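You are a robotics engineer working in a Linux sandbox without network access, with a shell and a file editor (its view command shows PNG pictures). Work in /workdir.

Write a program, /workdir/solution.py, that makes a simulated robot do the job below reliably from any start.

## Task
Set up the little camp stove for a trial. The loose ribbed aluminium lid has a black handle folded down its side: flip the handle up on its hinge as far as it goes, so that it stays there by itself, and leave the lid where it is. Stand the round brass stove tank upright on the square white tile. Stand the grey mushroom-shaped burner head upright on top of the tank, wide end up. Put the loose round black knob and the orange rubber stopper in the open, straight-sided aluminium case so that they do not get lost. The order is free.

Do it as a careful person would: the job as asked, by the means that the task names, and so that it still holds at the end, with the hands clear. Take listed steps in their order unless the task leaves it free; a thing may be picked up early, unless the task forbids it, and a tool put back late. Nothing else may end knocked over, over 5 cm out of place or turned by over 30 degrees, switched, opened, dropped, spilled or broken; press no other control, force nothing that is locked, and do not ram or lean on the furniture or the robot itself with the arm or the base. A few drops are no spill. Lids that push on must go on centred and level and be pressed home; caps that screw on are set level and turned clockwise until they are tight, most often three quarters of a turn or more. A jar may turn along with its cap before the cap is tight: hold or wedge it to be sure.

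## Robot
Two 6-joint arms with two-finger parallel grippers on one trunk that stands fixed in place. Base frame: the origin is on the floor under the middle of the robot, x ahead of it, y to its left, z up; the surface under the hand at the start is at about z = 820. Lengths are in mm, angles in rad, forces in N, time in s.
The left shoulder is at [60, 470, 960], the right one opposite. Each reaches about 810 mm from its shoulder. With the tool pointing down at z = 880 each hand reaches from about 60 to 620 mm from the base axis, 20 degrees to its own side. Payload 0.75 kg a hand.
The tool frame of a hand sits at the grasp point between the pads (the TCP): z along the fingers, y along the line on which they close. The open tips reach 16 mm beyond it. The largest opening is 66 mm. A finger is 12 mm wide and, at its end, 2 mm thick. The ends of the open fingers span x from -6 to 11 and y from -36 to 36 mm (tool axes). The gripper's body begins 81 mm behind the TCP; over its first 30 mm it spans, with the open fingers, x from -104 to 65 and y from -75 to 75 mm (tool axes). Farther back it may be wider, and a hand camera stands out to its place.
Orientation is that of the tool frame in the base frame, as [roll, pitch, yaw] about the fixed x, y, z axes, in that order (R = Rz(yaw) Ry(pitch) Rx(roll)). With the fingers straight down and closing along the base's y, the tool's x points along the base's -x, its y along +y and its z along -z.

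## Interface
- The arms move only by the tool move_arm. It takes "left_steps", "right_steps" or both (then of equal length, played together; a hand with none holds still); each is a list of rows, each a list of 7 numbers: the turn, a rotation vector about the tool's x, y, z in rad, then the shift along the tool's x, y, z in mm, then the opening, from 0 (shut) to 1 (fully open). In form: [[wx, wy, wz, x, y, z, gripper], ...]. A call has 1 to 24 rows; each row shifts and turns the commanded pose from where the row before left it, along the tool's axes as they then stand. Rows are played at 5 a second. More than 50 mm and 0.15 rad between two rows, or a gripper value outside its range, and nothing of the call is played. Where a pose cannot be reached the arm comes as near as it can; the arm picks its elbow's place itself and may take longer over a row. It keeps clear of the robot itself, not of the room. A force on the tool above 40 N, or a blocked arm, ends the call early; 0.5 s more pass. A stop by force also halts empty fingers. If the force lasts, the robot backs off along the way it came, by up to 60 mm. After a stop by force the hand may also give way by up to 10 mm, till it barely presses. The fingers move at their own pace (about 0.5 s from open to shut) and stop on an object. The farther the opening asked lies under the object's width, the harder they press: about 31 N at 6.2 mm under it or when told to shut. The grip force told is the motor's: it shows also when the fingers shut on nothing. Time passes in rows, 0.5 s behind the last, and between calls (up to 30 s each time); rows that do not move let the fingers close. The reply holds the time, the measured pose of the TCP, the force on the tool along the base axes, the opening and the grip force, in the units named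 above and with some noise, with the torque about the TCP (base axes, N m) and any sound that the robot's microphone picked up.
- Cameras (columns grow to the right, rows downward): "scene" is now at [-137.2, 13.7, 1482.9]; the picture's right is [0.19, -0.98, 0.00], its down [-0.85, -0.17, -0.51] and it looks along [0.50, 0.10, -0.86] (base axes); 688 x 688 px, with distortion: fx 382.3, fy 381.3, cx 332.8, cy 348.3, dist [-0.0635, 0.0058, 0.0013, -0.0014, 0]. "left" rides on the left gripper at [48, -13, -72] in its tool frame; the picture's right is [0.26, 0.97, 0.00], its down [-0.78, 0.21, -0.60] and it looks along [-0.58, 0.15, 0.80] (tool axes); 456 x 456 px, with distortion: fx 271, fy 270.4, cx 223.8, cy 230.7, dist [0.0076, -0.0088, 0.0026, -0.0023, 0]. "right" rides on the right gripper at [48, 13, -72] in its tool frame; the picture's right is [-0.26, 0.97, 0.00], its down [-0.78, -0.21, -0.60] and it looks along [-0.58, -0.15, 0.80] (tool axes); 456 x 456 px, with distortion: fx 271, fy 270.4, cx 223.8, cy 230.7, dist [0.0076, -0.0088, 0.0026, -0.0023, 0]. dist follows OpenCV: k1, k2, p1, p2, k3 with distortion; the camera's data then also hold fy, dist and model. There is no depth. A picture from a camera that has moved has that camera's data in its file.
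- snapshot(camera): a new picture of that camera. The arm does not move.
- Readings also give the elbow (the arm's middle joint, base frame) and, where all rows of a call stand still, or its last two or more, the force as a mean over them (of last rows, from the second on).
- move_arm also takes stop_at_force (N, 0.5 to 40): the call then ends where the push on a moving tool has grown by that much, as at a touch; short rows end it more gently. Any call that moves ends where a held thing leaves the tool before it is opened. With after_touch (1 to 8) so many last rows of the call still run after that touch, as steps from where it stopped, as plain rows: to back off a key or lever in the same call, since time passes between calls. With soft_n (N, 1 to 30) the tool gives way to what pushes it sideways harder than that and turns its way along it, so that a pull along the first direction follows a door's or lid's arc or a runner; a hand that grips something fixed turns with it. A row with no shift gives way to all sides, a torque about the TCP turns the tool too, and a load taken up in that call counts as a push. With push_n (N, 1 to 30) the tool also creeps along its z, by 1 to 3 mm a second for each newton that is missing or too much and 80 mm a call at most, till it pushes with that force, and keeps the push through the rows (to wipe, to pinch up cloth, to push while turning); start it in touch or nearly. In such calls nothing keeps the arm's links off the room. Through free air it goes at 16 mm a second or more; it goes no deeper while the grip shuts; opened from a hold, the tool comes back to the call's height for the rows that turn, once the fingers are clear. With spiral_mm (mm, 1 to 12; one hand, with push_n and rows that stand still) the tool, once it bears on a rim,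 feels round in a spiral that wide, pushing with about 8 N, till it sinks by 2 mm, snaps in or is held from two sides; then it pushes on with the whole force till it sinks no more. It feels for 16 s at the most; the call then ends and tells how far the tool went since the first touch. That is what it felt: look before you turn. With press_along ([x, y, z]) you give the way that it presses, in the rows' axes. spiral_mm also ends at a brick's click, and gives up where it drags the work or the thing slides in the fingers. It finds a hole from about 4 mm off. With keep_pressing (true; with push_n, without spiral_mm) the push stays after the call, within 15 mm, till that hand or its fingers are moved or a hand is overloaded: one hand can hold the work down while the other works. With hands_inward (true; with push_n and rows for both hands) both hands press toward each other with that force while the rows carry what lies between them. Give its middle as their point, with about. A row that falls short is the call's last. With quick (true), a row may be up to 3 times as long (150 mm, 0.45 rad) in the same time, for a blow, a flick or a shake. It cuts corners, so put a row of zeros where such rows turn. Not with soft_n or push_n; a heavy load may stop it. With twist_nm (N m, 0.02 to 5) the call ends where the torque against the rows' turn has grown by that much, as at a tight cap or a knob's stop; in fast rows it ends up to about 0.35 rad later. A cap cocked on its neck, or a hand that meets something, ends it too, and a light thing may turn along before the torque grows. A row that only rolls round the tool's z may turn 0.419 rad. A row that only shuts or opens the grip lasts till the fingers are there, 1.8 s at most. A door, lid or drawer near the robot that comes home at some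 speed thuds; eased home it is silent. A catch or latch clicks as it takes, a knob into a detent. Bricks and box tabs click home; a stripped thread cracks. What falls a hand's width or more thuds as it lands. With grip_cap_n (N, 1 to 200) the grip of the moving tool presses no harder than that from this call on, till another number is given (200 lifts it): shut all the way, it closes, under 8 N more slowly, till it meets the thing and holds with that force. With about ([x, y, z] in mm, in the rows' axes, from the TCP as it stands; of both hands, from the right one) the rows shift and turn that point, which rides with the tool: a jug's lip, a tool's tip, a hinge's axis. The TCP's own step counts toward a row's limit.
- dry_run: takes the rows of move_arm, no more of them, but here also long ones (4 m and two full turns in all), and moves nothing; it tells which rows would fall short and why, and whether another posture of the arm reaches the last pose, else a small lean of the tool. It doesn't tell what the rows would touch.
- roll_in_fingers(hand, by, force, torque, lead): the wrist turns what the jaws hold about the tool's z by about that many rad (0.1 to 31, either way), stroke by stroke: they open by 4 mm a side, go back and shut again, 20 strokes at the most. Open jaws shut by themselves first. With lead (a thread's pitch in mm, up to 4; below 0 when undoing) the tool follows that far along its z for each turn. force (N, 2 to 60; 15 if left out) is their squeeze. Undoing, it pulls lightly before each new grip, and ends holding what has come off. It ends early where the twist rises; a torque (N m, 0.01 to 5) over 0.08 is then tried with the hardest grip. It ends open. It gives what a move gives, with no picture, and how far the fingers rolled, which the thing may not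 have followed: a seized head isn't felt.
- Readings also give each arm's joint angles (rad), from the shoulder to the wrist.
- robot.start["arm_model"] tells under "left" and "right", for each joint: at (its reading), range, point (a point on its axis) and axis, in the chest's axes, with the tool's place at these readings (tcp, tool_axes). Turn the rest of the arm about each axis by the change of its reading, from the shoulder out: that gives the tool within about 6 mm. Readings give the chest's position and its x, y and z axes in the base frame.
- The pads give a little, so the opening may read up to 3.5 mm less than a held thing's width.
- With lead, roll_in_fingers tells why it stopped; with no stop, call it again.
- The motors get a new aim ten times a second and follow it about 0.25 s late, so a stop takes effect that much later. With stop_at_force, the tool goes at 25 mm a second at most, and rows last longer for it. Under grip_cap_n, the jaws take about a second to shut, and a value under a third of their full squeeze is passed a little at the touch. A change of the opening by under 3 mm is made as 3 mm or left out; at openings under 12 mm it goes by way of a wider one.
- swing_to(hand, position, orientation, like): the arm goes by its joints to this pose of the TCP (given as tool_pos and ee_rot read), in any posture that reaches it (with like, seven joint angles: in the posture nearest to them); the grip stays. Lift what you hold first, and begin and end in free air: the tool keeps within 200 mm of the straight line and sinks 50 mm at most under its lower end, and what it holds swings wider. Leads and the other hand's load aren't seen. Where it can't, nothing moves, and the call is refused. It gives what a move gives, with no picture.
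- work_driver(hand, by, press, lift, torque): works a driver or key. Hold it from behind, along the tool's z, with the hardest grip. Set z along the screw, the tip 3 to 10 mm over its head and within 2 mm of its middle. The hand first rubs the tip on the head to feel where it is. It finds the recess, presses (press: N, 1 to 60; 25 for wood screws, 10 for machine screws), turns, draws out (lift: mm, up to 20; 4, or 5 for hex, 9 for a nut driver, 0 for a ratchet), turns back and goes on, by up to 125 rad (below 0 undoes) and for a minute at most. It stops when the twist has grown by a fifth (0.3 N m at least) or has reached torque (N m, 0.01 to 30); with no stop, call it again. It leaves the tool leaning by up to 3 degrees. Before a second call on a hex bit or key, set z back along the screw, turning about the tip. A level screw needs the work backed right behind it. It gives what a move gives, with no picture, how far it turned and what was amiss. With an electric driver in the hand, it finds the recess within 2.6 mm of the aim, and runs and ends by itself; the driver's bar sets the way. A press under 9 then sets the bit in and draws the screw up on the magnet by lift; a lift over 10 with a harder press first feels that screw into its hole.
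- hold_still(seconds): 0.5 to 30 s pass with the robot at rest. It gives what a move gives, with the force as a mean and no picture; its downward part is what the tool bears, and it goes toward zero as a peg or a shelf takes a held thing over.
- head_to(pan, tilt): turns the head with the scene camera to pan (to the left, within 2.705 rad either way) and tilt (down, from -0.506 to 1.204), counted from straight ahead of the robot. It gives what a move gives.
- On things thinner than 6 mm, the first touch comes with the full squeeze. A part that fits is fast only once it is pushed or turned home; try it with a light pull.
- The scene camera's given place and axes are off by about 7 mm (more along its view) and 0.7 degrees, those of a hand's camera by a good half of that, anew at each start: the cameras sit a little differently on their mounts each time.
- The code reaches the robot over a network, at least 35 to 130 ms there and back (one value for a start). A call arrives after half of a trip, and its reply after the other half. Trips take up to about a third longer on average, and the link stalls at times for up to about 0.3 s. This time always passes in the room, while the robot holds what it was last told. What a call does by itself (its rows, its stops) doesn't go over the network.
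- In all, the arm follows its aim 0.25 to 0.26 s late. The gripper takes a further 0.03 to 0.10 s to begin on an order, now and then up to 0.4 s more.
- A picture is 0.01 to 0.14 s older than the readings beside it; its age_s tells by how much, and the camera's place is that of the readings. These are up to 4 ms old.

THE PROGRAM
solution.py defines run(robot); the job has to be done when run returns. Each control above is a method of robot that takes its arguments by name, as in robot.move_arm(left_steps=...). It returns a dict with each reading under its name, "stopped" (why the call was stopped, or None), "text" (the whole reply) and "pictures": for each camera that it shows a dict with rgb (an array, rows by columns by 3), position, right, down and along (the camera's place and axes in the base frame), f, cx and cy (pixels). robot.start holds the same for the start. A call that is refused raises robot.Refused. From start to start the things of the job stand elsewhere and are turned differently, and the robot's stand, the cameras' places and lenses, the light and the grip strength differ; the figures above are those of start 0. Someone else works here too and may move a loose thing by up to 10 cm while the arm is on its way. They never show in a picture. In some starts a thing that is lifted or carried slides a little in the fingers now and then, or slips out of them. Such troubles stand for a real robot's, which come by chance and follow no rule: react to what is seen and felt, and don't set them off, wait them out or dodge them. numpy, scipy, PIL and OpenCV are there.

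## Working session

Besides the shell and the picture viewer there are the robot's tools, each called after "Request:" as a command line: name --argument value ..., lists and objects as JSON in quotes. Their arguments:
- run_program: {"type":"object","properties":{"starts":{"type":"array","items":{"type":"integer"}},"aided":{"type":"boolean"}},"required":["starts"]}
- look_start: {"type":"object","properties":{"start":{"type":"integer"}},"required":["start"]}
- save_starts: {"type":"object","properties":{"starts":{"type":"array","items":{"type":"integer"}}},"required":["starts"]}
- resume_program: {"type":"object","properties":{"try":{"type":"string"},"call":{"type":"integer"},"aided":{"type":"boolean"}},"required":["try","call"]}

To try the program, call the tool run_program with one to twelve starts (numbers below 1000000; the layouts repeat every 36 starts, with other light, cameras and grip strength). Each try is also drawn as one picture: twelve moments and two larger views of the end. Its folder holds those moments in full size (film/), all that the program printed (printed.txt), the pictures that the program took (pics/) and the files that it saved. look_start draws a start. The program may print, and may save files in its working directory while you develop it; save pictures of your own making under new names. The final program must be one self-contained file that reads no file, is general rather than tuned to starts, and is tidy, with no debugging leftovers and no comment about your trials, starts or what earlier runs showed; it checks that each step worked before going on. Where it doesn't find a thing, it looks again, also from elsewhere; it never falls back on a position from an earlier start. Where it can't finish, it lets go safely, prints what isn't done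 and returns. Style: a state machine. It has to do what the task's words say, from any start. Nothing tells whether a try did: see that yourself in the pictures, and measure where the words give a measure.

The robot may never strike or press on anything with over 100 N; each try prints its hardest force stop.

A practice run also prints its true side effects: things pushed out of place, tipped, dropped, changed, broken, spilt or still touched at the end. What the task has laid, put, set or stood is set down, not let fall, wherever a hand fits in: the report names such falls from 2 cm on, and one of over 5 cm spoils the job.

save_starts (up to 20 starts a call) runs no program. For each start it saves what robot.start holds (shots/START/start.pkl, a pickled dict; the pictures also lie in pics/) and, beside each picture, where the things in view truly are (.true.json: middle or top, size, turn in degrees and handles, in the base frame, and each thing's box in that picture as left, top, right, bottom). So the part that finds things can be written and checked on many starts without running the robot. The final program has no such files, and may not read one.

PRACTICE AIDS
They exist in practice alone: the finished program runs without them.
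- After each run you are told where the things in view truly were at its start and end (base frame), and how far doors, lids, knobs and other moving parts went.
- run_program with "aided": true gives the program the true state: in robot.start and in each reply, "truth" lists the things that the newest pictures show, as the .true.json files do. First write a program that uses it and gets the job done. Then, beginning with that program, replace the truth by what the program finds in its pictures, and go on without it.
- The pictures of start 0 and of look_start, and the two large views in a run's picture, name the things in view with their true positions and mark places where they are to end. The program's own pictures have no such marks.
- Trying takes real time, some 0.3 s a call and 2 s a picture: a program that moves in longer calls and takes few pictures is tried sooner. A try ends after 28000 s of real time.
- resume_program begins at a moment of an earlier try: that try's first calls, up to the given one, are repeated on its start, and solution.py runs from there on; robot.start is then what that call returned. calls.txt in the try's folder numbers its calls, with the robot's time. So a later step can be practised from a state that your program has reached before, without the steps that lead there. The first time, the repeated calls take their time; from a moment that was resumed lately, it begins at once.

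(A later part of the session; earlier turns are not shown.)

Request:
run_program --starts '[2028,2029,2030,2031,2032,2033,2034,2035,2036,2037,2038,2039]' --aided false

```text
start 2028: the program ran to its end; ended at 417 s after 250 calls; force stops 0; side effects: none; picture: runs/021_start2028/film.png
truly, at the start (base frame, mm): stove case handle middle [338.0, -161.0, 860.0], turned to -0.0 degrees (shut 0.0, open 90.0); stove knob middle [245.0, -111.0, 829.0], turned 48.0 degrees; ribbed stove case middle [441.0, 8.0, 857.0], turned 87.0 degrees; rubber stopper middle [360.0, 162.0, 833.0], turned 138.0 degrees; small brass stove tank middle [247.0, -34.0, 853.0], turned 93.0 degrees; glue drip tile middle [334.0, 335.0, 823.0], turned -158.0 degrees; stove burner head middle [247.0, 142.0, 845.0], turned -25.0 degrees; ribbed stove case cover middle [390.0, -150.0, 849.0], turned -90.0 degrees; pump plunger middle [530.0, -50.0, 830.0], slid to 0.0 (shut 0.0, open 90.0); brass hand pump middle [530.0, 20.0, 830.0], turned 90.0 degrees; filler cap middle [563.0, 347.0, 968.0], turned -90.0 degrees; lighter trigger middle [574.0, -59.0, 829.0], slid to -0.0 (shut 0.0, open 9.0); long gas lighter middle [586.0, -83.0, 829.0], turned -90.0 degrees; wire brush middle [450.0, -370.0, 840.0], turned -82.0 degrees; fuel valve wheel middle [654.0, 274.0, 989.0], turned to 0.0 degrees (shut 0.0, open 180.0); looped generator tube middle [630.0, 346.0, 1069.0], turned -90.0 degrees
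truly, at the end (base frame, mm): stove case handle middle [300.0, -168.0, 828.0], turned to 90.0 degrees (shut 0.0, open 90.0); stove knob middle [449.0, -4.0, 833.0], turned 112.0 degrees; ribbed stove case middle [440.0, 8.0, 857.0], turned 87.0 degrees; rubber stopper middle [456.0, 35.0, 837.0], turned 84.0 degrees; small brass stove tank middle [336.0, 334.0, 859.0], turned 136.0 degrees; glue drip tile middle [334.0, 335.0, 823.0], turned -158.0 degrees; stove burner head middle [336.0, 333.0, 917.0], turned 9.0 degrees; wire brush middle [450.0, -370.0, 840.0], turned -82.0 degrees; filler cap middle [563.0, 347.0, 968.0], turned -90.0 degrees; ribbed stove case cover middle [391.0, -147.0, 849.0], turned -90.0 degrees; looped generator tube middle [630.0, 346.0, 1069.0], turned -90.0 degrees; generator jam nut middle [642.0, 344.0, 1023.0], turned to 0.0 degrees (shut 0.0, open 1440.0); lantern mantle middle [651.0, 374.0, 1089.0], turned -90.0 degrees; lantern mantle middle [651.0, 331.0, 1088.0], turned -90.0 degrees; pressure lantern middle [640.0, 350.0, 1052.0], turned -90.0 degrees; fuel valve wheel middle [654.0, 274.0, 989.0], turned to 0.0 degrees (shut 0.0, open 180.0)
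truly, parts that move: stove case handle turns from 0 (shut) to 90 (open) degrees: -0 at the start, -0 to 90 on the way, 90 at the end; pump plunger slides from 0 (shut) to 90 (open) mm: 0 at the start, 0 to 0 on the way, 0 at the end; lighter trigger slides from 0 (shut) to 9 (open) mm: -0 at the start, -0 to -0 on the way, -0 at the end; fuel valve wheel turns from 0 (shut) to 180 (open) degrees: 0 at the start, 0 to 0 on the way, 0 at the end; generator jam nut turns from 0 (shut) to 1440 (open) degrees: 0 at the start, 0 to 0 on the way, 0 at the end; lantern bail turns from 0 (shut) to 160 (open) degrees: -0 at the start, -0 to -0 on the way, -0 at the end
calls 250 t 417.1 real 670 cpu 76

start 2029: the program ran to its end; ended at 411 s after 240 calls; force stops 0; side effects: none; picture: runs/021_start2029/film.png
truly, at the start (base frame, mm): stove case handle middle [388.0, -212.0, 860.0], turned to -0.0 degrees (shut 0.0, open 90.0); stove knob middle [324.0, -213.0, 829.0], turned -87.0 degrees; ribbed stove case middle [476.0, 47.0, 857.0], turned 14.0 degrees; rubber stopper middle [366.0, -18.0, 833.0], turned 70.0 degrees; small brass stove tank middle [335.0, -115.0, 853.0], turned 88.0 degrees; glue drip tile middle [403.0, 276.0, 823.0], turned 100.0 degrees; stove burner head middle [300.0, 35.0, 845.0], turned -79.0 degrees; ribbed stove case cover middle [440.0, -200.0, 849.0], turned -90.0 degrees; brass hand pump middle [580.0, -30.0, 830.0], turned 90.0 degrees; pump plunger middle [580.0, -100.0, 830.0], slid to 0.0 (shut 0.0, open 90.0); filler cap middle [613.0, 297.0, 968.0], turned -90.0 degrees; wire brush middle [500.0, -420.0, 840.0], turned -82.0 degrees; lighter trigger middle [624.0, -109.0, 829.0], slid to -0.0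 (shut 0.0, open 9.0)
truly, at the end (base frame, mm): stove case handle middle [358.0, -210.0, 828.0], turned to 90.0 degrees (shut 0.0, open 90.0); ribbed stove case middle [476.0, 47.0, 857.0], turned 14.0 degrees; rubber stopper middle [482.0, 34.0, 855.0], turned 74.0 degrees; small brass stove tank middle [403.0, 275.0, 859.0], turned 123.0 degrees; glue drip tile middle [403.0, 276.0, 823.0], turned 100.0 degrees; stove burner head middle [403.0, 274.0, 917.0], turned -48.0 degrees; wire brush middle [500.0, -420.0, 840.0], turned -82.0 degrees; ribbed stove case cover middle [449.0, -191.0, 849.0], turned -91.0 degrees; filler cap middle [613.0, 297.0, 968.0], turned -90.0 degrees
truly, parts that move: stove case handle turns from 0 (shut) to 90 (open) degrees: -0 at the start, -0 to 90 on the way, 90 at the end; pump plunger slides from 0 (shut) to 90 (open) mm: 0 at the start, 0 to 0 on the way, 0 at the end; lighter trigger slides from 0 (shut) to 9 (open) mm: -0 at the start, -0 to -0 on the way, -0 at the end; fuel valve wheel turns from 0 (shut) to 180 (open) degrees: 0 at the start, 0 to 0 on the way, 0 at the end; lantern bail turns from 0 (shut) to 160 (open) degrees: -0 at the start, -0 to -0 on the way, -0 at the end; generator jam nut turns from 0 (shut) to 1440 (open) degrees: 0 at the start, 0 to 0 on the way, 0 at the end
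calls 240 t 410.8 real 650 cpu 74

start 2030: the program ran to its end; ended at 451 s after 248 calls; force stops 0; side effects: none; picture: runs/021_start2030/film.png
truly, at the start (base frame, mm): stove case handle middle [338.0, -112.0, 860.0], turned to -0.0 degrees (shut 0.0, open 90.0); stove knob middle [245.0, -116.0, 829.0], turned -35.0 degrees; ribbed stove case middle [429.0, 86.0, 857.0], turned -80.0 degrees; rubber stopper middle [293.0, 62.0, 833.0], turned -105.0 degrees; small brass stove tank middle [274.0, -22.0, 853.0], turned 144.0 degrees; glue drip tile middle [404.0, 281.0, 823.0], turned 60.0 degrees; stove burner head middle [283.0, 160.0, 845.0], turned 71.0 degrees; ribbed stove case cover middle [390.0, -100.0, 849.0], turned -90.0 degrees; brass hand pump middle [530.0, 70.0, 830.0], turned 90.0 degrees; filler cap middle [563.0, 397.0, 968.0], turned -90.0 degrees; pump plunger middle [530.0, 0.0, 830.0], slid to 0.0 (shut 0.0, open 90.0); fuel valve wheel middle [654.0, 324.0, 989.0], turned to 0.0 degrees (shut 0.0, open 180.0); long gas lighter middle [586.0, -33.0, 829.0], turned -90.0 degrees; lighter trigger middle [574.0, -9.0, 829.0], slid to -0.0 (shut 0.0, open 9.0); looped generator tube middle [630.0, 396.0, 1069.0], turned -90.0 degrees; wire brush middle [450.0, -320.0, 840.0], turned -82.0 degrees
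truly, at the end (base frame, mm): stove case handle middle [305.0, -114.0, 828.0], turned to 90.0 degrees (shut 0.0, open 90.0); stove knob middle [433.0, 104.0, 833.0], turned 122.0 degrees; ribbed stove case middle [430.0, 87.0, 857.0], turned -81.0 degrees; rubber stopper middle [437.0, 66.0, 837.0], turned -125.0 degrees; small brass stove tank middle [404.0, 280.0, 859.0], turned 160.0 degrees; glue drip tile middle [404.0, 281.0, 823.0], turned 61.0 degrees; stove burner head middle [405.0, 279.0, 917.0], turned 80.0 degrees; wire brush middle [450.0, -320.0, 840.0], turned -82.0 degrees; filler cap middle [563.0, 397.0, 968.0], turned -90.0 degrees; looped generator tube middle [630.0, 396.0, 1069.0], turned -90.0 degrees; lantern mantle middle [651.0, 424.0, 1089.0], turned -90.0 degrees; lantern mantle middle [651.0, 381.0, 1088.0], turned -90.0 degrees; ribbed stove case cover middle [395.0, -93.0, 849.0], turned -89.0 degrees; pressure lantern middle [640.0, 400.0, 1052.0], turned -90.0 degrees; fuel valve wheel middle [654.0, 324.0, 989.0], turned to 0.0 degrees (shut 0.0, open 180.0); lantern bail middle [670.0, 358.0, 1003.0], turned to -0.0 degrees (shut 0.0, open 160.0)
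truly, parts that move: stove case handle turns from 0 (shut) to 90 (open) degrees: -0 at the start, -0 to 90 on the way, 90 at the end; pump plunger slides from 0 (shut) to 90 (open) mm: 0 at the start, 0 to 0 on the way, 0 at the end; fuel valve wheel turns from 0 (shut) to 180 (open) degrees: 0 at the start, 0 to 0 on the way, 0 at the end; lighter trigger slides from 0 (shut) to 9 (open) mm: -0 at the start, -0 to -0 on the way, -0 at the end; generator jam nut turns from 0 (shut) to 1440 (open) degrees: 0 at the start, 0 to 0 on the way, 0 at the end; lantern bail turns from 0 (shut) to 160 (open) degrees: -0 at the start, -0 to -0 on the way, -0 at the end
approach: something has moved
calls 248 t 450.9 real 659 cpu 72

start 2031: the program ran to its end; ended at 485 s after 278 calls; force stops 0; side effects: none; picture: runs/021_start2031/film.png
truly, at the start (base frame, mm): stove case handle middle [338.0, -161.0, 860.0], turned to -0.0 degrees (shut 0.0, open 90.0); stove knob middle [256.0, -191.0, 829.0], turned 149.0 degrees; ribbed stove case middle [425.0, 28.0, 857.0], turned 5.0 degrees; rubber stopper middle [272.0, 41.0, 833.0], turned -87.0 degrees; small brass stove tank middle [288.0, -30.0, 853.0], turned 134.0 degrees; glue drip tile middle [427.0, 170.0, 823.0], turned -149.0 degrees; stove burner head middle [273.0, 188.0, 845.0], turned -125.0 degrees; ribbed stove case cover middle [390.0, -150.0, 849.0], turned -90.0 degrees; brass hand pump middle [530.0, 20.0, 830.0], turned 90.0 degrees; wire brush middle [450.0, -370.0, 840.0], turned -82.0 degrees; pump plunger middle [530.0, -50.0, 830.0], slid to 0.0 (shut 0.0, open 90.0); filler cap middle [563.0, 347.0, 968.0], turned -90.0 degrees; lighter trigger middle [574.0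, -59.0, 829.0], slid to -0.0 (shut 0.0, open 9.0); long gas lighter middle [586.0, -83.0, 829.0], turned -90.0 degrees; fuel valve wheel middle [654.0, 274.0, 989.0], turned to 0.0 degrees (shut 0.0, open 180.0); looped generator tube middle [630.0, 346.0, 1069.0], turned -90.0 degrees
truly, at the end (base frame, mm): stove case handle middle [300.0, -164.0, 828.0], turned to 90.0 degrees (shut 0.0, open 90.0); stove knob middle [428.0, 32.0, 833.0], turned 168.0 degrees; ribbed stove case middle [426.0, 29.0, 857.0], turned 4.0 degrees; rubber stopper middle [429.0, 23.0, 855.0], turned -175.0 degrees; small brass stove tank middle [426.0, 172.0, 859.0], turned 53.0 degrees; glue drip tile middle [427.0, 170.0, 823.0], turned -149.0 degrees; stove burner head middle [427.0, 174.0, 917.0], turned 144.0 degrees; wire brush middle [450.0, -370.0, 840.0], turned -82.0 degrees; filler cap middle [563.0, 347.0, 968.0], turned -90.0 degrees; ribbed stove case cover middle [391.0, -144.0, 849.0], turned -90.0 degrees; looped generator tube middle [630.0, 346.0, 1069.0], turned -90.0 degrees; lantern mantle middle [651.0, 374.0, 1089.0], turned -90.0 degrees; lantern mantle middle [651.0, 331.0, 1088.0], turned -90.0 degrees; pressure lantern middle [640.0, 350.0, 1052.0], turned -90.0 degrees; fuel valve wheel middle [654.0, 274.0, 989.0], turned to 0.0 degrees (shut 0.0, open 180.0); lantern bail middle [670.0, 308.0, 1003.0], turned to -0.0 degrees (shut 0.0, open 160.0)
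truly, parts that move: stove case handle turns from 0 (shut) to 90 (open) degrees: -0 at the start, -0 to 90 on the way, 90 at the end; pump plunger slides from 0 (shut) to 90 (open) mm: 0 at the start, 0 to 0 on the way, 0 at the end; lighter trigger slides from 0 (shut) to 9 (open) mm: -0 at the start, -0 to -0 on the way, -0 at the end; fuel valve wheel turns from 0 (shut) to 180 (open) degrees: 0 at the start, 0 to 0 on the way, 0 at the end; generator jam nut turns from 0 (shut) to 1440 (open) degrees: 0 at the start, 0 to 0 on the way, 0 at the end; lantern bail turns from 0 (shut) to 160 (open) degrees: -0 at the start, -0 to -0 on the way, -0 at the end; left mantle holder turns from 0 (shut) to 8 (open) degrees: 0 at the start, 0 to 0 on the way, 0 at the end
approach: something has moved
calls 278 t 485.0 real 747 cpu 91

start 2032: the program ran to its end; ended at 565 s after 340 calls; force stops 0; side effects: none; picture: runs/021_start2032/film.png
truly, at the start (base frame, mm): stove case handle middle [388.0, -162.0, 860.0], turned to -0.0 degrees (shut 0.0, open 90.0); stove knob middle [314.0, -170.0, 829.0], turned 28.0 degrees; ribbed stove case middle [450.0, 126.0, 857.0], turned 3.0 degrees; rubber stopper middle [359.0, 81.0, 833.0], turned -56.0 degrees; small brass stove tank middle [309.0, -60.0, 853.0], turned 88.0 degrees; glue drip tile middle [485.0, 299.0, 823.0], turned -93.0 degrees; stove burner head middle [366.0, 274.0, 845.0], turned -89.0 degrees; ribbed stove case cover middle [440.0, -150.0, 849.0], turned -90.0 degrees; filler cap middle [613.0, 347.0, 968.0], turned -90.0 degrees; brass hand pump middle [580.0, 20.0, 830.0], turned 90.0 degrees; pump plunger middle [580.0, -50.0, 830.0], slid to 0.0 (shut 0.0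, open 90.0); fuel valve wheel middle [704.0, 274.0, 989.0], turned to 0.0 degrees (shut 0.0, open 180.0); looped generator tube middle [680.0, 346.0, 1069.0], turned -90.0 degrees; lantern mantle middle [701.0, 331.0, 1088.0], turned -90.0 degrees; wire brush middle [500.0, -370.0, 840.0], turned -82.0 degrees; lantern bail middle [720.0, 308.0, 1003.0], turned to -0.0 degrees (shut 0.0, open 160.0)
truly, at the end (base frame, mm): stove case handle middle [361.0, -172.0, 828.0], turned to 90.0 degrees (shut 0.0, open 90.0); stove knob middle [434.0, 120.0, 833.0], turned -54.0 degrees; ribbed stove case middle [450.0, 126.0, 857.0], turned 3.0 degrees; rubber stopper middle [433.0, 120.0, 855.0], turned -53.0 degrees; small brass stove tank middle [487.0, 297.0, 859.0], turned 124.0 degrees; glue drip tile middle [486.0, 299.0, 823.0], turned -93.0 degrees; stove burner head middle [488.0, 298.0, 917.0], turned 163.0 degrees; wire brush middle [500.0, -370.0, 840.0], turned -82.0 degrees; filler cap middle [613.0, 347.0, 968.0], turned -90.0 degrees; ribbed stove case cover middle [453.0, -155.0, 849.0], turned -92.0 degrees
truly, parts that move: stove case handle turns from 0 (shut) to 90 (open) degrees: -0 at the start, -0 to 90 on the way, 90 at the end; pump plunger slides from 0 (shut) to 90 (open) mm: 0 at the start, 0 to 0 on the way, 0 at the end; fuel valve wheel turns from 0 (shut) to 180 (open) degrees: 0 at the start, 0 to 0 on the way, 0 at the end; lantern bail turns from 0 (shut) to 160 (open) degrees: -0 at the start, -0 to -0 on the way, -0 at the end; lighter trigger slides from 0 (shut) to 9 (open) mm: -0 at the start, -0 to -0 on the way, -0 at the end
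calls 340 t 564.6 real 790 cpu 96

start 2033: the program ran to its end; ended at 383 s after 218 calls; force stops 0; side effects: none; picture: runs/021_start2033/film.png
truly, at the start (base frame, mm): stove case handle middle [388.0, -112.0, 860.0], turned to -0.0 degrees (shut 0.0, open 90.0); stove knob middle [308.0, -106.0, 829.0], turned 22.0 degrees; ribbed stove case middle [471.0, 41.0, 857.0], turned -20.0 degrees; rubber stopper middle [330.0, 146.0, 833.0], turned -104.0 degrees; small brass stove tank middle [306.0, 22.0, 853.0], turned -19.0 degrees; glue drip tile middle [359.0, 328.0, 823.0], turned -127.0 degrees; stove burner head middle [394.0, 169.0, 845.0], turned -54.0 degrees; ribbed stove case cover middle [440.0, -100.0, 849.0], turned -90.0 degrees; brass hand pump middle [580.0, 70.0, 830.0], turned 90.0 degrees; wire brush middle [500.0, -320.0, 840.0], turned -82.0 degrees; pump plunger middle [580.0, 0.0, 830.0], slid to 0.0 (shut 0.0, open 90.0)
truly, at the end (base frame, mm): stove case handle middle [355.0, -117.0, 828.0], turned to 90.0 degrees (shut 0.0, open 90.0); ribbed stove case middle [471.0, 41.0, 857.0], turned -20.0 degrees; rubber stopper middle [477.0, 27.0, 855.0], turned -139.0 degrees; small brass stove tank middle [359.0, 327.0, 859.0], turned 20.0 degrees; glue drip tile middle [359.0, 328.0, 823.0], turned -127.0 degrees; stove burner head middle [360.0, 326.0, 917.0], turned -37.0 degrees; wire brush middle [500.0, -320.0, 840.0], turned -82.0 degrees; filler cap middle [613.0, 397.0, 968.0], turned -90.0 degrees; ribbed stove case cover middle [444.0, -90.0, 849.0], turned -86.0 degrees
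truly, parts that move: stove case handle turns from 0 (shut) to 90 (open) degrees: -0 at the start, -0 to 90 on the way, 90 at the end; pump plunger slides from 0 (shut) to 90 (open) mm: 0 at the start, 0 to 0 on the way, 0 at the end; lighter trigger slides from 0 (shut) to 9 (open) mm: -0 at the start, -0 to -0 on the way, -0 at the end; fuel valve wheel turns from 0 (shut) to 180 (open) degrees: 0 at the start, 0 to 0 on the way, 0 at the end; lantern bail turns from 0 (shut) to 160 (open) degrees: -0 at the start, -0 to -0 on the way, -0 at the end; generator jam nut turns from 0 (shut) to 1440 (open) degrees: 0 at the start, 0 to 0 on the way, 0 at the end
calls 218 t 382.8 real 610 cpu 70

start 2034: the program ran to its end; ended at 369 s after 216 calls; force stops 0; side effects: none; picture: runs/021_start2034/film.png
truly, at the start (base frame, mm): stove case handle middle [388.0, -211.0, 860.0], turned to -0.0 degrees (shut 0.0, open 90.0); stove knob middle [289.0, -170.0, 829.0], turned -164.0 degrees; ribbed stove case middle [479.0, 3.0, 857.0], turned -80.0 degrees; rubber stopper middle [370.0, -9.0, 833.0], turned -20.0 degrees; small brass stove tank middle [304.0, -86.0, 853.0], turned -142.0 degrees; glue drip tile middle [351.0, 184.0, 823.0], turned -179.0 degrees; stove burner head middle [341.0, 82.0, 845.0], turned -76.0 degrees; ribbed stove case cover middle [440.0, -200.0, 849.0], turned -90.0 degrees; brass hand pump middle [580.0, -30.0, 830.0], turned 90.0 degrees; filler cap middle [613.0, 297.0, 968.0], turned -90.0 degrees; pump plunger middle [580.0, -100.0, 830.0], slid to 0.0 (shut 0.0, open 90.0); wire brush middle [500.0, -420.0, 840.0], turned -82.0 degrees
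truly, at the end (base frame, mm): stove case handle middle [352.0, -216.0, 828.0], turned to 90.0 degrees (shut 0.0, open 90.0); stove knob middle [493.0, -13.0, 833.0], turned -118.0 degrees; ribbed stove case middle [479.0, 4.0, 857.0], turned -79.0 degrees; rubber stopper middle [490.0, 26.0, 837.0], turned -34.0 degrees; small brass stove tank middle [351.0, 183.0, 859.0], turned -120.0 degrees; glue drip tile middle [351.0, 184.0, 823.0], turned -179.0 degrees; stove burner head middle [352.0, 182.0, 917.0], turned -67.0 degrees; wire brush middle [500.0, -420.0, 840.0], turned -82.0 degrees; ribbed stove case cover middle [443.0, -197.0, 849.0], turned -90.0 degrees; filler cap middle [613.0, 297.0, 968.0], turned -90.0 degrees
truly, parts that move: stove case handle turns from 0 (shut) to 90 (open) degrees: -0 at the start, -0 to 90 on the way, 90 at the end; pump plunger slides from 0 (shut) to 90 (open) mm: 0 at the start, 0 to 0 on the way, 0 at the end; lighter trigger slides from 0 (shut) to 9 (open) mm: -0 at the start, -0 to -0 on the way, -0 at the end; fuel valve wheel turns from 0 (shut) to 180 (open) degrees: 0 at the start, 0 to 0 on the way, 0 at the end; lantern bail turns from 0 (shut) to 160 (open) degrees: -0 at the start, -0 to -0 on the way, -0 at the end; generator jam nut turns from 0 (shut) to 1440 (open) degrees: 0 at the start, 0 to 0 on the way, 0 at the end
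calls 216 t 368.9 real 527 cpu 70

start 2035: the program ran to its end; ended at 439 s after 237 calls; force stops 0; side effects: none; picture: runs/021_start2035/film.png
truly, at the start (base frame, mm): stove case handle middle [338.0, -112.0, 860.0], turned to -0.0 degrees (shut 0.0, open 90.0); stove knob middle [294.0, -84.0, 829.0], turned -32.0 degrees; ribbed stove case middle [420.0, 109.0, 857.0], turned -95.0 degrees; rubber stopper middle [268.0, 100.0, 833.0], turned -152.0 degrees; small brass stove tank middle [295.0, 12.0, 853.0], turned 76.0 degrees; glue drip tile middle [383.0, 241.0, 823.0], turned -177.0 degrees; stove burner head middle [250.0, 244.0, 845.0], turned -3.0 degrees; ribbed stove case cover middle [390.0, -100.0, 849.0], turned -90.0 degrees; pump plunger middle [530.0, 0.0, 830.0], slid to 0.0 (shut 0.0, open 90.0); brass hand pump middle [530.0, 70.0, 830.0], turned 90.0 degrees; lighter trigger middle [574.0, -9.0, 829.0], slid to -0.0 (shut 0.0, open 9.0); wire brush middle [450.0, -320.0, 840.0], turned -82.0 degrees; long gas lighter middle [586.0, -33.0, 829.0], turned -90.0 degrees; filler cap middle [563.0, 397.0, 968.0], turned -90.0 degrees; fuel valve wheel middle [654.0, 324.0, 989.0], turned to 0.0 degrees (shut 0.0, open 180.0)
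truly, at the end (base frame, mm): stove case handle middle [301.0, -113.0, 828.0], turned to 90.0 degrees (shut 0.0, open 90.0); stove knob middle [414.0, 104.0, 833.0], turned -143.0 degrees; ribbed stove case middle [418.0, 109.0, 857.0], turned -96.0 degrees; rubber stopper middle [445.0, 121.0, 837.0], turned -26.0 degrees; small brass stove tank middle [384.0, 240.0, 859.0], turned 42.0 degrees; glue drip tile middle [383.0, 241.0, 823.0], turned -177.0 degrees; stove burner head middle [384.0, 239.0, 917.0], turned 11.0 degrees; wire brush middle [450.0, -320.0, 840.0], turned -82.0 degrees; filler cap middle [563.0, 397.0, 968.0], turned -90.0 degrees; looped generator tube middle [630.0, 396.0, 1069.0], turned -90.0 degrees; lantern mantle middle [651.0, 424.0, 1089.0], turned -90.0 degrees; lantern mantle middle [651.0, 381.0, 1088.0], turned -90.0 degrees; pressure lantern middle [640.0, 400.0, 1052.0], turned -90.0 degrees; ribbed stove case cover middle [391.0, -89.0, 849.0], turned -88.0 degrees; fuel valve wheel middle [654.0, 324.0, 989.0], turned to 0.0 degrees (shut 0.0, open 180.0); lantern bail middle [670.0, 358.0, 1003.0], turned to -0.0 degrees (shut 0.0, open 160.0)
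truly, parts that move: stove case handle turns from 0 (shut) to 90 (open) degrees: -0 at the start, -0 to 90 on the way, 90 at the end; pump plunger slides from 0 (shut) to 90 (open) mm: 0 at the start, 0 to 0 on the way, 0 at the end; lighter trigger slides from 0 (shut) to 9 (open) mm: -0 at the start, -0 to -0 on the way, -0 at the end; fuel valve wheel turns from 0 (shut) to 180 (open) degrees: 0 at the start, 0 to 0 on the way, 0 at the end; generator jam nut turns from 0 (shut) to 1440 (open) degrees: 0 at the start, 0 to 0 on the way, 0 at the end; lantern bail turns from 0 (shut) to 160 (open) degrees: -0 at the start, -0 to -0 on the way, -0 at the end
approach: something has moved
calls 237 t 439.2 real 613 cpu 78

start 2036: the program ran to its end; ended at 406 s after 241 calls; force stops 0; side effects: none; picture: runs/021_start2036/film.png
truly, at the start (base frame, mm): stove case handle middle [388.0, -112.0, 860.0], turned to -0.0 degrees (shut 0.0, open 90.0); stove knob middle [319.0, -101.0, 829.0], turned -91.0 degrees; ribbed stove case middle [441.0, 106.0, 857.0], turned 130.0 degrees; rubber stopper middle [319.0, 172.0, 833.0], turned -127.0 degrees; small brass stove tank middle [305.0, 36.0, 853.0], turned -3.0 degrees; glue drip tile middle [326.0, 361.0, 823.0], turned -172.0 degrees; stove burner head middle [340.0, 253.0, 845.0], turned 131.0 degrees; ribbed stove case cover middle [440.0, -100.0, 849.0], turned -90.0 degrees; filler cap middle [613.0, 397.0, 968.0], turned -90.0 degrees; looped generator tube middle [680.0, 396.0, 1069.0], turned -90.0 degrees; generator jam nut middle [692.0, 393.0, 1023.0], turned to 0.0 degrees (shut 0.0, open 1440.0); fuel valve wheel middle [704.0, 324.0, 989.0], turned to 0.0 degrees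 (shut 0.0, open 180.0); lantern bail middle [720.0, 358.0, 1003.0], turned to -0.0 degrees (shut 0.0, open 160.0); pressure lantern middle [690.0, 400.0, 1052.0], turned -90.0 degrees; brass hand pump middle [580.0, 70.0, 830.0], turned 90.0 degrees; pump plunger middle [580.0, 0.0, 830.0], slid to 0.0 (shut 0.0, open 90.0)
truly, at the end (base frame, mm): stove case handle middle [355.0, -120.0, 828.0], turned to 90.0 degrees (shut 0.0, open 90.0); ribbed stove case middle [443.0, 108.0, 857.0], turned 131.0 degrees; rubber stopper middle [447.0, 107.0, 855.0], turned 140.0 degrees; small brass stove tank middle [326.0, 360.0, 859.0], turned 22.0 degrees; glue drip tile middle [326.0, 361.0, 823.0], turned -172.0 degrees; stove burner head middle [327.0, 360.0, 917.0], turned 147.0 degrees; wire brush middle [500.0, -320.0, 840.0], turned -82.0 degrees; filler cap middle [613.0, 397.0, 968.0], turned -90.0 degrees; ribbed stove case cover middle [444.0, -95.0, 849.0], turned -87.0 degrees; looped generator tube middle [680.0, 396.0, 1069.0], turned -90.0 degrees
truly, parts that move: stove case handle turns from 0 (shut) to 90 (open) degrees: -0 at the start, -0 to 90 on the way, 90 at the end; generator jam nut turns from 0 (shut) to 1440 (open) degrees: 0 at the start, 0 to 0 on the way, 0 at the end; fuel valve wheel turns from 0 (shut) to 180 (open) degrees: 0 at the start, 0 to 0 on the way, 0 at the end; lantern bail turns from 0 (shut) to 160 (open) degrees: -0 at the start, -0 to -0 on the way, -0 at the end; pump plunger slides from 0 (shut) to 90 (open) mm: 0 at the start, 0 to 0 on the way, 0 at the end; lighter trigger slides from 0 (shut) to 9 (open) mm: -0 at the start, -0 to -0 on the way, -0 at the end
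approach: something has moved
calls 241 t 405.7 real 594 cpu 80

start 2037: the program ran to its end; ended at 401 s after 225 calls; force stops 0; side effects: none; picture: runs/021_start2037/film.png
truly, at the start (base frame, mm): stove case handle middle [338.0, -162.0, 860.0], turned to -0.0 degrees (shut 0.0, open 90.0); stove knob middle [258.0, -165.0, 829.0], turned -133.0 degrees; ribbed stove case middle [401.0, 62.0, 857.0], turned -19.0 degrees; rubber stopper middle [240.0, 75.0, 833.0], turned -164.0 degrees; small brass stove tank middle [286.0, -12.0, 853.0], turned -85.0 degrees; glue drip tile middle [395.0, 319.0, 823.0], turned 38.0 degrees; stove burner head middle [335.0, 208.0, 845.0], turned -149.0 degrees; ribbed stove case cover middle [390.0, -150.0, 849.0], turned -90.0 degrees; brass hand pump middle [530.0, 20.0, 830.0], turned 90.0 degrees; pump plunger middle [530.0, -50.0, 830.0], slid to 0.0 (shut 0.0, open 90.0); filler cap middle [563.0, 347.0, 968.0], turned -90.0 degrees; lighter trigger middle [574.0, -59.0, 829.0], slid to -0.0 (shut 0.0, open 9.0); wire brush middle [450.0, -370.0, 840.0], turned -82.0 degrees; long gas lighter middle [586.0, -83.0, 829.0], turned -90.0 degrees; fuel valve wheel middle [654.0, 274.0, 989.0], turned to 0.0 degrees (shut 0.0, open 180.0); looped generator tube middle [630.0, 346.0, 1069.0], turned -90.0 degrees
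truly, at the end (base frame, mm): stove case handle middle [309.0, -163.0, 828.0], turned to 90.0 degrees (shut 0.0, open 90.0); ribbed stove case middle [401.0, 62.0, 857.0], turned -19.0 degrees; rubber stopper middle [427.0, 76.0, 837.0], turned 155.0 degrees; small brass stove tank middle [398.0, 317.0, 859.0], turned -77.0 degrees; glue drip tile middle [396.0, 319.0, 823.0], turned 38.0 degrees; stove burner head middle [398.0, 318.0, 917.0], turned -137.0 degrees; wire brush middle [450.0, -370.0, 840.0], turned -82.0 degrees; filler cap middle [563.0, 347.0, 968.0], turned -90.0 degrees; ribbed stove case cover middle [400.0, -143.0, 849.0], turned -90.0 degrees; looped generator tube middle [630.0, 346.0, 1069.0], turned -90.0 degrees; lantern mantle middle [651.0, 374.0, 1089.0], turned -90.0 degrees; lantern mantle middle [651.0, 331.0, 1088.0], turned -90.0 degrees; pressure lantern middle [640.0, 350.0, 1052.0], turned -90.0 degrees; fuel valve wheel middle [654.0, 274.0, 989.0], turned to 0.0 degrees (shut 0.0, open 180.0); lantern bail middle [670.0, 308.0, 1003.0], turned to -0.0 degrees (shut 0.0, open 160.0)
truly, parts that move: stove case handle turns from 0 (shut) to 90 (open) degrees: -0 at the start, -0 to 90 on the way, 90 at the end; pump plunger slides from 0 (shut) to 90 (open) mm: 0 at the start, 0 to 0 on the way, 0 at the end; lighter trigger slides from 0 (shut) to 9 (open) mm: -0 at the start, -0 to -0 on the way, -0 at the end; fuel valve wheel turns from 0 (shut) to 180 (open) degrees: 0 at the start, 0 to 0 on the way, 0 at the end; generator jam nut turns from 0 (shut) to 1440 (open) degrees: 0 at the start, 0 to 0 on the way, 0 at the end; lantern bail turns from 0 (shut) to 160 (open) degrees: -0 at the start, -0 to -0 on the way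, -0 at the end
approach: the head is not seen
swing: the handle has slipped from the fingers
recover: the right arm stopped: stopped in row 1 (right hand): the held thing left the tool; the commanded pose is now the measured one
calls 225 t 400.7 real 594 cpu 77

start 2038: the program ran to its end; ended at 564 s after 292 calls; force stops 0; side effects: none; picture: runs/021_start2038/film.png
truly, at the start (base frame, mm): stove case handle middle [338.0, -112.0, 860.0], turned to -0.0 degrees (shut 0.0, open 90.0); stove knob middle [244.0, -74.0, 829.0], turned 130.0 degrees; ribbed stove case middle [414.0, 166.0, 857.0], turned -69.0 degrees; rubber stopper middle [361.0, 70.0, 833.0], turned -107.0 degrees; small brass stove tank middle [260.0, 36.0, 853.0], turned -13.0 degrees; glue drip tile middle [310.0, 346.0, 823.0], turned -176.0 degrees; stove burner head middle [297.0, 237.0, 845.0], turned -45.0 degrees; ribbed stove case cover middle [390.0, -100.0, 849.0], turned -90.0 degrees; brass hand pump middle [530.0, 70.0, 830.0], turned 90.0 degrees; filler cap middle [563.0, 397.0, 968.0], turned -90.0 degrees; pump plunger middle [530.0, 0.0, 830.0], slid to 0.0 (shut 0.0, open 90.0); fuel valve wheel middle [654.0, 324.0, 989.0], turned to 0.0 degrees (shut 0.0, open 180.0); lighter trigger middle [574.0, -9.0, 829.0], slid to -0.0 (shut 0.0, open 9.0); long gas lighter middle [586.0, -33.0, 829.0], turned -90.0 degrees; looped generator tube middle [630.0, 396.0, 1069.0], turned -90.0 degrees; lantern mantle middle [651.0, 381.0, 1088.0], turned -90.0 degrees
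truly, at the end (base frame, mm): stove case handle middle [298.0, -106.0, 829.0], turned to 89.9 degrees (shut 0.0, open 90.0); stove knob middle [421.0, 156.0, 833.0], turned 16.0 degrees; ribbed stove case middle [415.0, 167.0, 857.0], turned -68.0 degrees; rubber stopper middle [434.0, 194.0, 837.0], turned -71.0 degrees; small brass stove tank middle [311.0, 345.0, 859.0], turned 27.0 degrees; glue drip tile middle [311.0, 346.0, 823.0], turned -176.0 degrees; stove burner head middle [311.0, 345.0, 917.0], turned -26.0 degrees; wire brush middle [450.0, -320.0, 840.0], turned -82.0 degrees; filler cap middle [563.0, 397.0, 968.0], turned -90.0 degrees; looped generator tube middle [630.0, 396.0, 1069.0], turned -90.0 degrees; lantern mantle middle [651.0, 424.0, 1089.0], turned -90.0 degrees; lantern mantle middle [651.0, 381.0, 1088.0], turned -90.0 degrees; pressure lantern middle [640.0, 400.0, 1052.0], turned -90.0 degrees; ribbed stove case cover middle [386.0, -76.0, 849.0], turned -84.0 degrees; fuel valve wheel middle [654.0, 324.0, 989.0], turned to 0.0 degrees (shut 0.0, open 180.0); lantern bail middle [670.0, 358.0, 1003.0], turned to -0.0 degrees (shut 0.0, open 160.0)
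truly, parts that move: stove case handle turns from 0 (shut) to 90 (open) degrees: -0 at the start, -0 to 90 on the way, 89.9 at the end; pump plunger slides from 0 (shut) to 90 (open) mm: 0 at the start, 0 to 0 on the way, 0 at the end; fuel valve wheel turns from 0 (shut) to 180 (open) degrees: 0 at the start, 0 to 0 on the way, 0 at the end; lighter trigger slides from 0 (shut) to 9 (open) mm: -0 at the start, -0 to -0 on the way, -0 at the end; generator jam nut turns from 0 (shut) to 1440 (open) degrees: 0 at the start, 0 to 0 on the way, 0 at the end; lantern bail turns from 0 (shut) to 160 (open) degrees: -0 at the start, -0 to -0 on the way, -0 at the end
approach: the head is not seen
approach: the head is not seen
approach: the head is not seen
approach: the head is not seen
approach: the head is not seen
approach: the head is not seen
approach: the head is not seen
not done: the head is not seen in its place (tank)
calls 292 t 564.2 real 798 cpu 143

start 2039: the program ran to its end; ended at 406 s after 233 calls; force stops 0; side effects: none; picture: runs/021_start2039/film.png
truly, at the start (base frame, mm): stove case handle middle [338.0, -161.0, 860.0], turned to -0.0 degrees (shut 0.0, open 90.0); stove knob middle [269.0, -183.0, 829.0], turned -100.0 degrees; ribbed stove case middle [412.0, -4.0, 857.0], turned 80.0 degrees; rubber stopper middle [254.0, 27.0, 833.0], turned -57.0 degrees; small brass stove tank middle [268.0, -102.0, 853.0], turned 104.0 degrees; glue drip tile middle [395.0, 372.0, 823.0], turned -72.0 degrees; stove burner head middle [302.0, 103.0, 845.0], turned 110.0 degrees; ribbed stove case cover middle [390.0, -150.0, 849.0], turned -90.0 degrees; pump plunger middle [530.0, -50.0, 830.0], slid to 0.0 (shut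 0.0, open 90.0); brass hand pump middle [530.0, 20.0, 830.0], turned 90.0 degrees; wire brush middle [450.0, -370.0, 840.0], turned -82.0 degrees; lighter trigger middle [574.0, -59.0, 829.0], slid to -0.0 (shut 0.0, open 9.0); long gas lighter middle [586.0, -83.0, 829.0], turned -90.0 degrees; filler cap middle [563.0, 347.0, 968.0], turned -90.0 degrees; fuel valve wheel middle [654.0, 274.0, 989.0], turned to 0.0 degrees (shut 0.0, open 180.0)
truly, at the end (base frame, mm): stove case handle middle [304.0, -167.0, 828.0], turned to 90.0 degrees (shut 0.0, open 90.0); stove knob middle [415.0, -8.0, 833.0], turned -79.0 degrees; ribbed stove case middle [411.0, -4.0, 857.0], turned 80.0 degrees; small brass stove tank middle [398.0, 371.0, 859.0], turned 157.0 degrees; glue drip tile middle [395.0, 372.0, 823.0], turned -72.0 degrees; stove burner head middle [399.0, 370.0, 917.0], turned 112.0 degrees; wire brush middle [450.0, -370.0, 840.0], turned -82.0 degrees; filler cap middle [563.0, 347.0, 968.0], turned -90.0 degrees; ribbed stove case cover middle [395.0, -149.0, 849.0], turned -92.0 degrees; looped generator tube middle [630.0, 346.0, 1069.0], turned -90.0 degrees; lantern mantle middle [651.0, 374.0, 1089.0], turned -90.0 degrees; lantern mantle middle [651.0, 331.0, 1088.0], turned -90.0 degrees; pressure lantern middle [640.0, 350.0, 1052.0], turned -90.0 degrees
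truly, parts that move: stove case handle turns from 0 (shut) to 90 (open) degrees: -0 at the start, -0 to 90 on the way, 90 at the end; pump plunger slides from 0 (shut) to 90 (open) mm: 0 at the start, 0 to 0 on the way, 0 at the end; lighter trigger slides from 0 (shut) to 9 (open) mm: -0 at the start, -0 to -0 on the way, -0 at the end; fuel valve wheel turns from 0 (shut) to 180 (open) degrees: 0 at the start, 0 to 0 on the way, 0 at the end; lantern bail turns from 0 (shut) to 160 (open) degrees: -0 at the start, -0 to -0 on the way, -0 at the end; generator jam nut turns from 0 (shut) to 1440 (open) degrees: 0 at the start, 0 to 0 on the way, 0 at the end
calls 233 t 405.7 real 586 cpu 73
```

```bash
cd /workdir && grep -v '^    #\|^    open' runs/021_start2038/log.txt | cut -c1-220 | sed -n 1,220p
```

```text
#0 t=0 cpu=1 BEGIN 
  #0 look scene:  ; he79
  #0 look left: ti100 li95 ca95 st100 he79
  #0 look right: ta13 li43 st10 kn23 ; ta100 li91 st100 kn95
#0 t=0 cpu=9 SURVEY 
  #4 look scene: ti100 ta100 li94 ca91 st100 kn100 he75
    strap True open 0.6 yaw -167.7 true None None None
#4 t=19.9 cpu=13 CHOOSE 
   est  ti[300.  351.2 823. ] ta[252.9  40.5 853. ] li[383.1 -94.8 848.3] ca[405.6 171.3 857.5] st[353.1  74.9 832.8] kn[237.3 -69.3 829. ] he[288.4 242.3 845. ]
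#4 t=19.9 cpu=13 APPROACH tank
   plan 0.0 left tile [-65.8   0. ]
  #8 look left: ta99 li96 st100 kn100
  #10 look left: ta98 li95 st100 kn100
  #14 look left: ta88 li87 st100 kn100
  #18 look left: ta88 li88 st100 kn100
  #22 look left: ta89 li86 st100 kn100
#22 t=43.9 cpu=15 GRASP tank
  #29 look left: li77 st100 kn100 grip [ 3.9 -0.   4.2] tilt 0.5 sup 0.99
#29 t=51.9 cpu=15 CARRY tank
  #34 look left: ti98 ca79 he95 grip [3.9 0.  4.2] tilt 0.1 sup 0.97
#34 t=62.2 cpu=16 SET_DOWN tank
  #36 look left: ti100 grip [3.8 0.2 4.2] tilt 0.5 sup 0.88
#39 t=67.7 cpu=16 RELEASE tank
   settings [0. 0. 0.] [-0.  0.  0.] thing [306.3 348.3 859.8] true None
  #45 look left: ti100 ta82 ca83 he95
#45 t=74.7 cpu=16 SURVEY tank
  #47 look scene: ti100 ta100 li93 ca91 st100 kn100 he76
    strap True open 0.7 yaw -167.9 true None None None
#47 t=77.6 cpu=20 CHOOSE tank
   est  ti[306.5 348.5 823. ] ta[306.9 348.1 859. ] li[385.3 -97.5 848.3] ca[410.2 167.7 857.5] st[356.7  72.1 832.8] kn[239.5 -71.6 829. ] he[293.2 239.6 845. ]
#47 t=77.6 cpu=24 APPROACH knob
   plan 20.9 left case [-71.7  17.2]
  #51 look left: li84 kn100
  #53 look left: li84 kn100
  #56 look left: kn100
#56 t=97.2 cpu=24 GRASP knob
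  #60 look left:  grip [ 5.   0.1 17.5] tilt 1.1 sup 0.96
#60 t=101.5 cpu=25 CARRY knob
  #64 look left: li80 ca97 st100 he96 grip [ 5.   0.1 16.9] tilt 16.1 sup 0.97
#64 t=111.8 cpu=26 SET_DOWN knob
  #68 look left: ca97 st100 grip [ 5.1 -0.  17.4] tilt 16.1 sup 0.99
  #71 look left: ca94 grip [ 5.   0.  17.2] tilt 19.5 sup 1.00
  #74 look left: ca94 grip [ 5. -0. 17.] tilt 17.7 sup 0.99
  #78 look left: ca97 grip [ 5.   0.  16.9] tilt 18.2 sup 1.00
  #80 look left: ca97 grip [ 5.  -0.1 16.9] tilt 18.1 sup 1.00
#83 t=131.0 cpu=28 RELEASE knob
   settings [ 4.9 -6.4  9.8] [-143.8  -17.1    4.6] thing [414.8 161.3 845.9] true None
  #94 look left: li80 ca93 st100 kn99 he97
#94 t=144.8 cpu=28 SURVEY knob
  #97 look scene: ti100 ta100 li97 ca90 st100 kn100 he80
    strap True open 0.2 yaw -168.3 true None None None
#97 t=155.2 cpu=31 CHOOSE knob
   est  ti[307.  349.6 823. ] ta[307.6 349.3 859. ] li[386.  -97.  848.4] ca[411.6 170.4 857.5] st[357.6  73.3 832.8] kn[416.8 159.8 832.9] he[294.2 240.6 845. ]
#97 t=155.2 cpu=35 APPROACH stopper
   plan 11.3 left case [-75.5   0. ]
  #100 look left: li98 ca97 st100 kn100
  #103 look left: li89 st99
  #106 look left: li83 st99
#106 t=173.2 cpu=35 GRASP stopper
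  #113 look left: li69 ; li69 grip [ 4.3 -0.  17.1] tilt 0.5 sup 0.89
#113 t=181.4 cpu=36 CARRY stopper
  #117 look left: ti100 ta89 ca96 kn88 he80 grip [ 3.4  0.2 18.4] tilt 17.0 sup 0.84
#117 t=191.7 cpu=37 SET_DOWN stopper
  #121 look left: ca96 kn88 grip [ 3.8  0.3 18. ] tilt 23.7 sup 0.91
  #124 look left: ca94 kn93 grip [ 3.8  0.3 17.9] tilt 23.0 sup 0.91
  #128 look left: ca100 kn95 grip [ 3.7  0.4 18. ] tilt 22.8 sup 0.93
#131 t=212.1 cpu=39 RELEASE stopper
   settings [15.3 20.7 10.1] [-4.3 -0.1 22.9] thing [426.6 192.7 849.3] true None
  #140 look left: ca95 st100 kn96
#140 t=223.0 cpu=39 SURVEY stopper
  #142 look scene: ti100 ta100 li94 ca88 st100 kn100 he85
    strap True open 0.4 yaw -168.0 true None None None
#142 t=227.4 cpu=43 CHOOSE stopper
   est  ti[306.7 348.6 823. ] ta[306.7 348.5 859. ] li[384.4 -97.1 848.4] ca[410.6 169.1 857.4] st[430.1 195.8 836.6] kn[416.6 158.8 832.9] he[293.  239.7 845. ]
#142 t=227.4 cpu=43 APPROACH head
   plan 0.0 left tank [-44.7   0. ]
  #145 look left: ti100 ta91 li96 ca92 st88 kn100 he90
  #148 look left: ti100 li81 ca87 he86
  #150 look left: ti100 li77 ca85 he87
#150 t=241.3 cpu=45 GRASP head
  #154 look left: ti100 ca82 grip [ 3.2 -0.  16.9] tilt 0.4 sup 0.86
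#154 t=246.3 cpu=45 CARRY head
  #157 look left: ti100 ta82 grip [ 3.4 -0.1 16.8] tilt 0.6 sup 0.91
#157 t=251.4 cpu=45 SET_DOWN head
  #161 look left: ti100 ta72 grip [ 3.4 -0.1 16.9] tilt 0.3 sup 0.93
#164 t=258.8 cpu=46 RELEASE head
   settings [0. 0. 0.] [-0.  0.  0.] thing [308.2 348.6 917.3] true None
  #170 look left: ti100 ta79 ca71 he65 ; he58
#170 t=266.0 cpu=50 SURVEY head
  #172 look scene: ti100 ta78 li95 ca89 st100 kn100
    strap True open 0.3 yaw -167.9 true None None None
#172 t=272.0 cpu=53 CHOOSE head
   est  ti[307.  348.7 822.9] ta[307.2 348.1 859. ] li[384.4 -97.2 848.4] ca[411.3 168.8 857.4] st[430.  195.6 836.5] kn[416.7 158.5 832.9] he[303.9 346.3 850.9]
#172 t=272.0 cpu=53 APPROACH head
   plan 11.8 left tank [32.7  0. ]
  #174 look left: ti81 ta34 he77 ; ta22 MISSING tank
  #177 look left: ti94 ta38 ; ta22 MISSING tank
   TROUBLE Trouble('the head is not seen')
#177 t=285.5 cpu=59 RECOVER head
#180 t=293.1 cpu=59 SURVEY head
  #182 look scene: ti100 ta78 li94 ca89 st100 kn100
    strap True open 0.2 yaw -168.0 true None None None
#182 t=297.6 cpu=63 CHOOSE head
   est  ti[306.9 348.6 822.9] ta[307.2 348.  859. ] li[384.5 -97.3 848.4] ca[411.6 168.9 857.4] st[429.9 195.7 836.5] kn[416.6 158.5 832.9] he[303.9 346.2 850.9]
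#182 t=297.6 cpu=63 APPROACH head
   plan 12.5 left tank [32.7  8.6]
  #184 look left: ti91 ta46 ; ta38
   TROUBLE Trouble('the head is not seen')
#184 t=305.8 cpu=66 RECOVER head
#185 t=309.8 cpu=66 SURVEY head
  #187 look scene: ti100 ta72 li94 ca86 st100 kn100
    strap True open 0.2 yaw -167.9 true None None None
#187 t=314.3 cpu=69 CHOOSE head
   est  ti[306.8 348.6 822.9] ta[307.2 347.8 859. ] li[384.5 -97.3 848.4] ca[411.9 169.  857.4] st[429.8 195.7 836.5] kn[416.5 158.5 832.9] he[303.9 346.2 850.9]
#187 t=314.3 cpu=69 APPROACH head
   plan 11.1 left tank [25.2  0. ]
  #189 look left: ti77 ta34 he79 ; ta31 MISSING tank
  #192 look left: ti94 ta39 ; ta35 MISSING tank
   TROUBLE Trouble('the head is not seen')
#192 t=328.1 cpu=75 RECOVER head
#195 t=335.4 cpu=75 SURVEY head
  #197 look scene: ti100 ta72 li94 ca88 st100 kn100
    strap True open 0.1 yaw -167.9 true None None None
#197 t=339.3 cpu=78 CHOOSE head
   est  ti[306.8 348.6 822.9] ta[307.2 347.8 859. ] li[384.5 -97.3 848.4] ca[412.1 169.1 857.4] st[429.7 195.8 836.5] kn[416.5 158.5 832.9] he[303.8 346.2 850.9]
#197 t=339.3 cpu=78 APPROACH head
   plan 10.4 left tank [25.2  0. ]
  #199 look left: ti78 ta34 he73 ; ta32 MISSING tank
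  #201 look left: ti93 ta40 he61 ; ta28 MISSING tank
  #203 look left: ti100 ta31 ; ta37 MISSING tank
   TROUBLE Trouble('the head is not seen')
#203 t=355.6 cpu=87 RECOVER head
#206 t=363.7 cpu=87 SURVEY head
  #208 look scene: ti100 ta74 li94 ca88 st100 kn100
    strap True open 0.1 yaw -167.9 true None None None
#208 t=367.7 cpu=90 CHOOSE head
   est  ti[306.7 348.6 822.9] ta[307.3 347.7 859. ] li[384.5 -97.3 848.4] ca[412.2 169.1 857.4] st[429.7 195.8 836.5] kn[416.4 158.4 832.9] he[303.9 345.9 850.9]
#208 t=367.7 cpu=90 APPROACH head
   plan 11.3 left tank [25.2  0. ]
  #210 look left: ti78 ta33 he75 ; ta31 MISSING tank
  #213 look left: ti91 ta41 he70 ; ta23 MISSING tank
  #215 look left: ti100 ta32 ; ta22 MISSING tank
   TROUBLE Trouble('the head is not seen')
#215 t=387.8 cpu=103 RECOVER head
#218 t=396.6 cpu=103 SURVEY head
  #220 look scene: ti100 ta73 li94 ca89 st100 kn100
    strap True open 0.1 yaw -168.0 true None None None
#220 t=400.5 cpu=107 CHOOSE head
   est  ti[306.7 348.6 822.9] ta[307.3 347.7 859. ] li[384.5 -97.3 848.4] ca[412.4 169.2 857.4] st[429.6 195.9 836.5] kn[416.3 158.4 832.9] he[303.9 345.8 850.9]
#220 t=400.5 cpu=107 APPROACH head
   plan 11.9 left tank [25.2  8.6]
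  #222 look left: ti92 ta46 ; ta28
   TROUBLE Trouble('the head is not seen')
#222 t=408.7 cpu=111 RECOVER head
#223 t=413.3 cpu=111 SURVEY head
  #225 look scene: ti100 ta71 li95 ca90 st100 kn100
    strap True open 0.2 yaw -167.9 true None None None
#225 t=417.5 cpu=114 CHOOSE head
   est  ti[306.8 348.6 822.9] ta[307.2 347.6 859. ] li[384.6 -97.3 848.4] ca[412.5 169.2 857.4] st[429.6 195.9 836.5] kn[416.3 158.3 832.9] he[303.9 345.8 850.9]
#225 t=417.5 cpu=114 APPROACH head
   plan 12.4 left tank [25.2  8.6]
  #227 look left: ti94 ta55 ; ta36
   TROUBLE Trouble('the head is not seen')
#227 t=425.4 cpu=118 RECOVER head
#228 t=429.7 cpu=118 SURVEY head
  #230 look scene: ti100 ta75 li94 ca89 st100 kn91
    strap True open 0.3 yaw -167.9 true None None None
#230 t=433.9 cpu=121 CHOOSE head
   est  ti[306.8 348.5 822.9] ta[307.2 347.6 859. ] li[384.6 -97.3 848.4] ca[412.6 169.2 857.4] st[429.5 196.  836.5] kn[416.2 158.3 832.9] he[303.9 345.8 850.9]
#230 t=433.9 cpu=121 VIEW_HANDLE lid
#230 t=433.9 cpu=121 REACH_HANDLE lid
   plan 17.7 right (np.float64(3.141592653589793), np.float64(-0.05)) 0.73
  #233 look right: li92
    strap True open 0.0 yaw -167.5 true None None None
  #237 look right: li82
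    strap True open 0.0 yaw -167.5 true None None None
#237 t=447.1 cpu=122 SWING lid
#246 t=462.4 cpu=122 SURVEY lid
  #249 look scene: ti100 ta68 li94 ca88 st100 kn91
    strap False open 41.8 yaw -167.6 true None None None
#249 t=468.9 cpu=125 CHOOSE lid
   est  ti[306.7 348.5 822.9] ta[307.1 347.6 859. ] li[385.2 -89.8 848.4] ca[412.5 169.3 857.4] st[429.4 196.  836.5] kn[416.  158.3 832.9] he[303.9 345.9 850.9]
#249 t=468.9 cpu=125 VIEW_HANDLE lid
  #253 look left: li88
    strap True open 41.0 yaw -167.3 true None None None
#253 t=479.2 cpu=128 REACH_HANDLE lid
   plan 4.2 right (np.float64(3.141592653589793), np.float64(-0.3)) 0.88
  #259 look right: li97
    strap True open 41.0 yaw -167.1 true None None None
  #262 look right: li91
    strap False open 41.0 yaw -167.1 true None None None
#262 t=498.8 cpu=129 SWING lid
#271 t=515.2 cpu=129 SURVEY lid
  #274 look scene: ti100 ta73 li56 ca87 st100 kn91 ; li96
    strap True open 89.5 yaw -164.5 true None None None
#274 t=521.9 cpu=133 CHOOSE lid
   est  ti[306.7 348.4 822.9] ta[307.2 347.5 859. ] li[382.2 -76.6 848.3] ca[412.6 169.2 857.4] st[429.5 196.  836.5] kn[416.1 158.2 832.9] he[304.  345.8 850.9]
#274 t=521.9 cpu=133 VIEW_HANDLE lid
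  #277 look left: li92
    strap True open 87.6 yaw -166.4 true None None None
#277 t=531.8 cpu=136 REACH_HANDLE lid
   plan 0.2 right (np.float64(3.141592653589793), np.float64(0.0)) 0.0
  #282 look right: li87
    strap True open 87.6 yaw -164.9 true None None None
  #286 look right: li94
    strap True open 87.6 yaw -164.6 true None None None
#286 t=551.6 cpu=137 PRESS lid
#290 t=559.0 cpu=138 SURVEY lid
  #292 look scene: ti100 ta68 li97 ca90 st100 kn100 ; ta37
    strap True open 90.6 yaw -161.1 true None None None
#292 t=564.2 cpu=143 CHOOSE lid
   est  ti[306.8 348.4 822.9] ta[307.3 347.6 859. ] li[382.7 -73.5 848.3] ca[413.2 169.5 857.4] st[429.9 196.3 836.5] kn[416.5 158.5 832.9] he[304.1 345.8 850.9]
#292 t=564.2 cpu=143 FINISH lid
```

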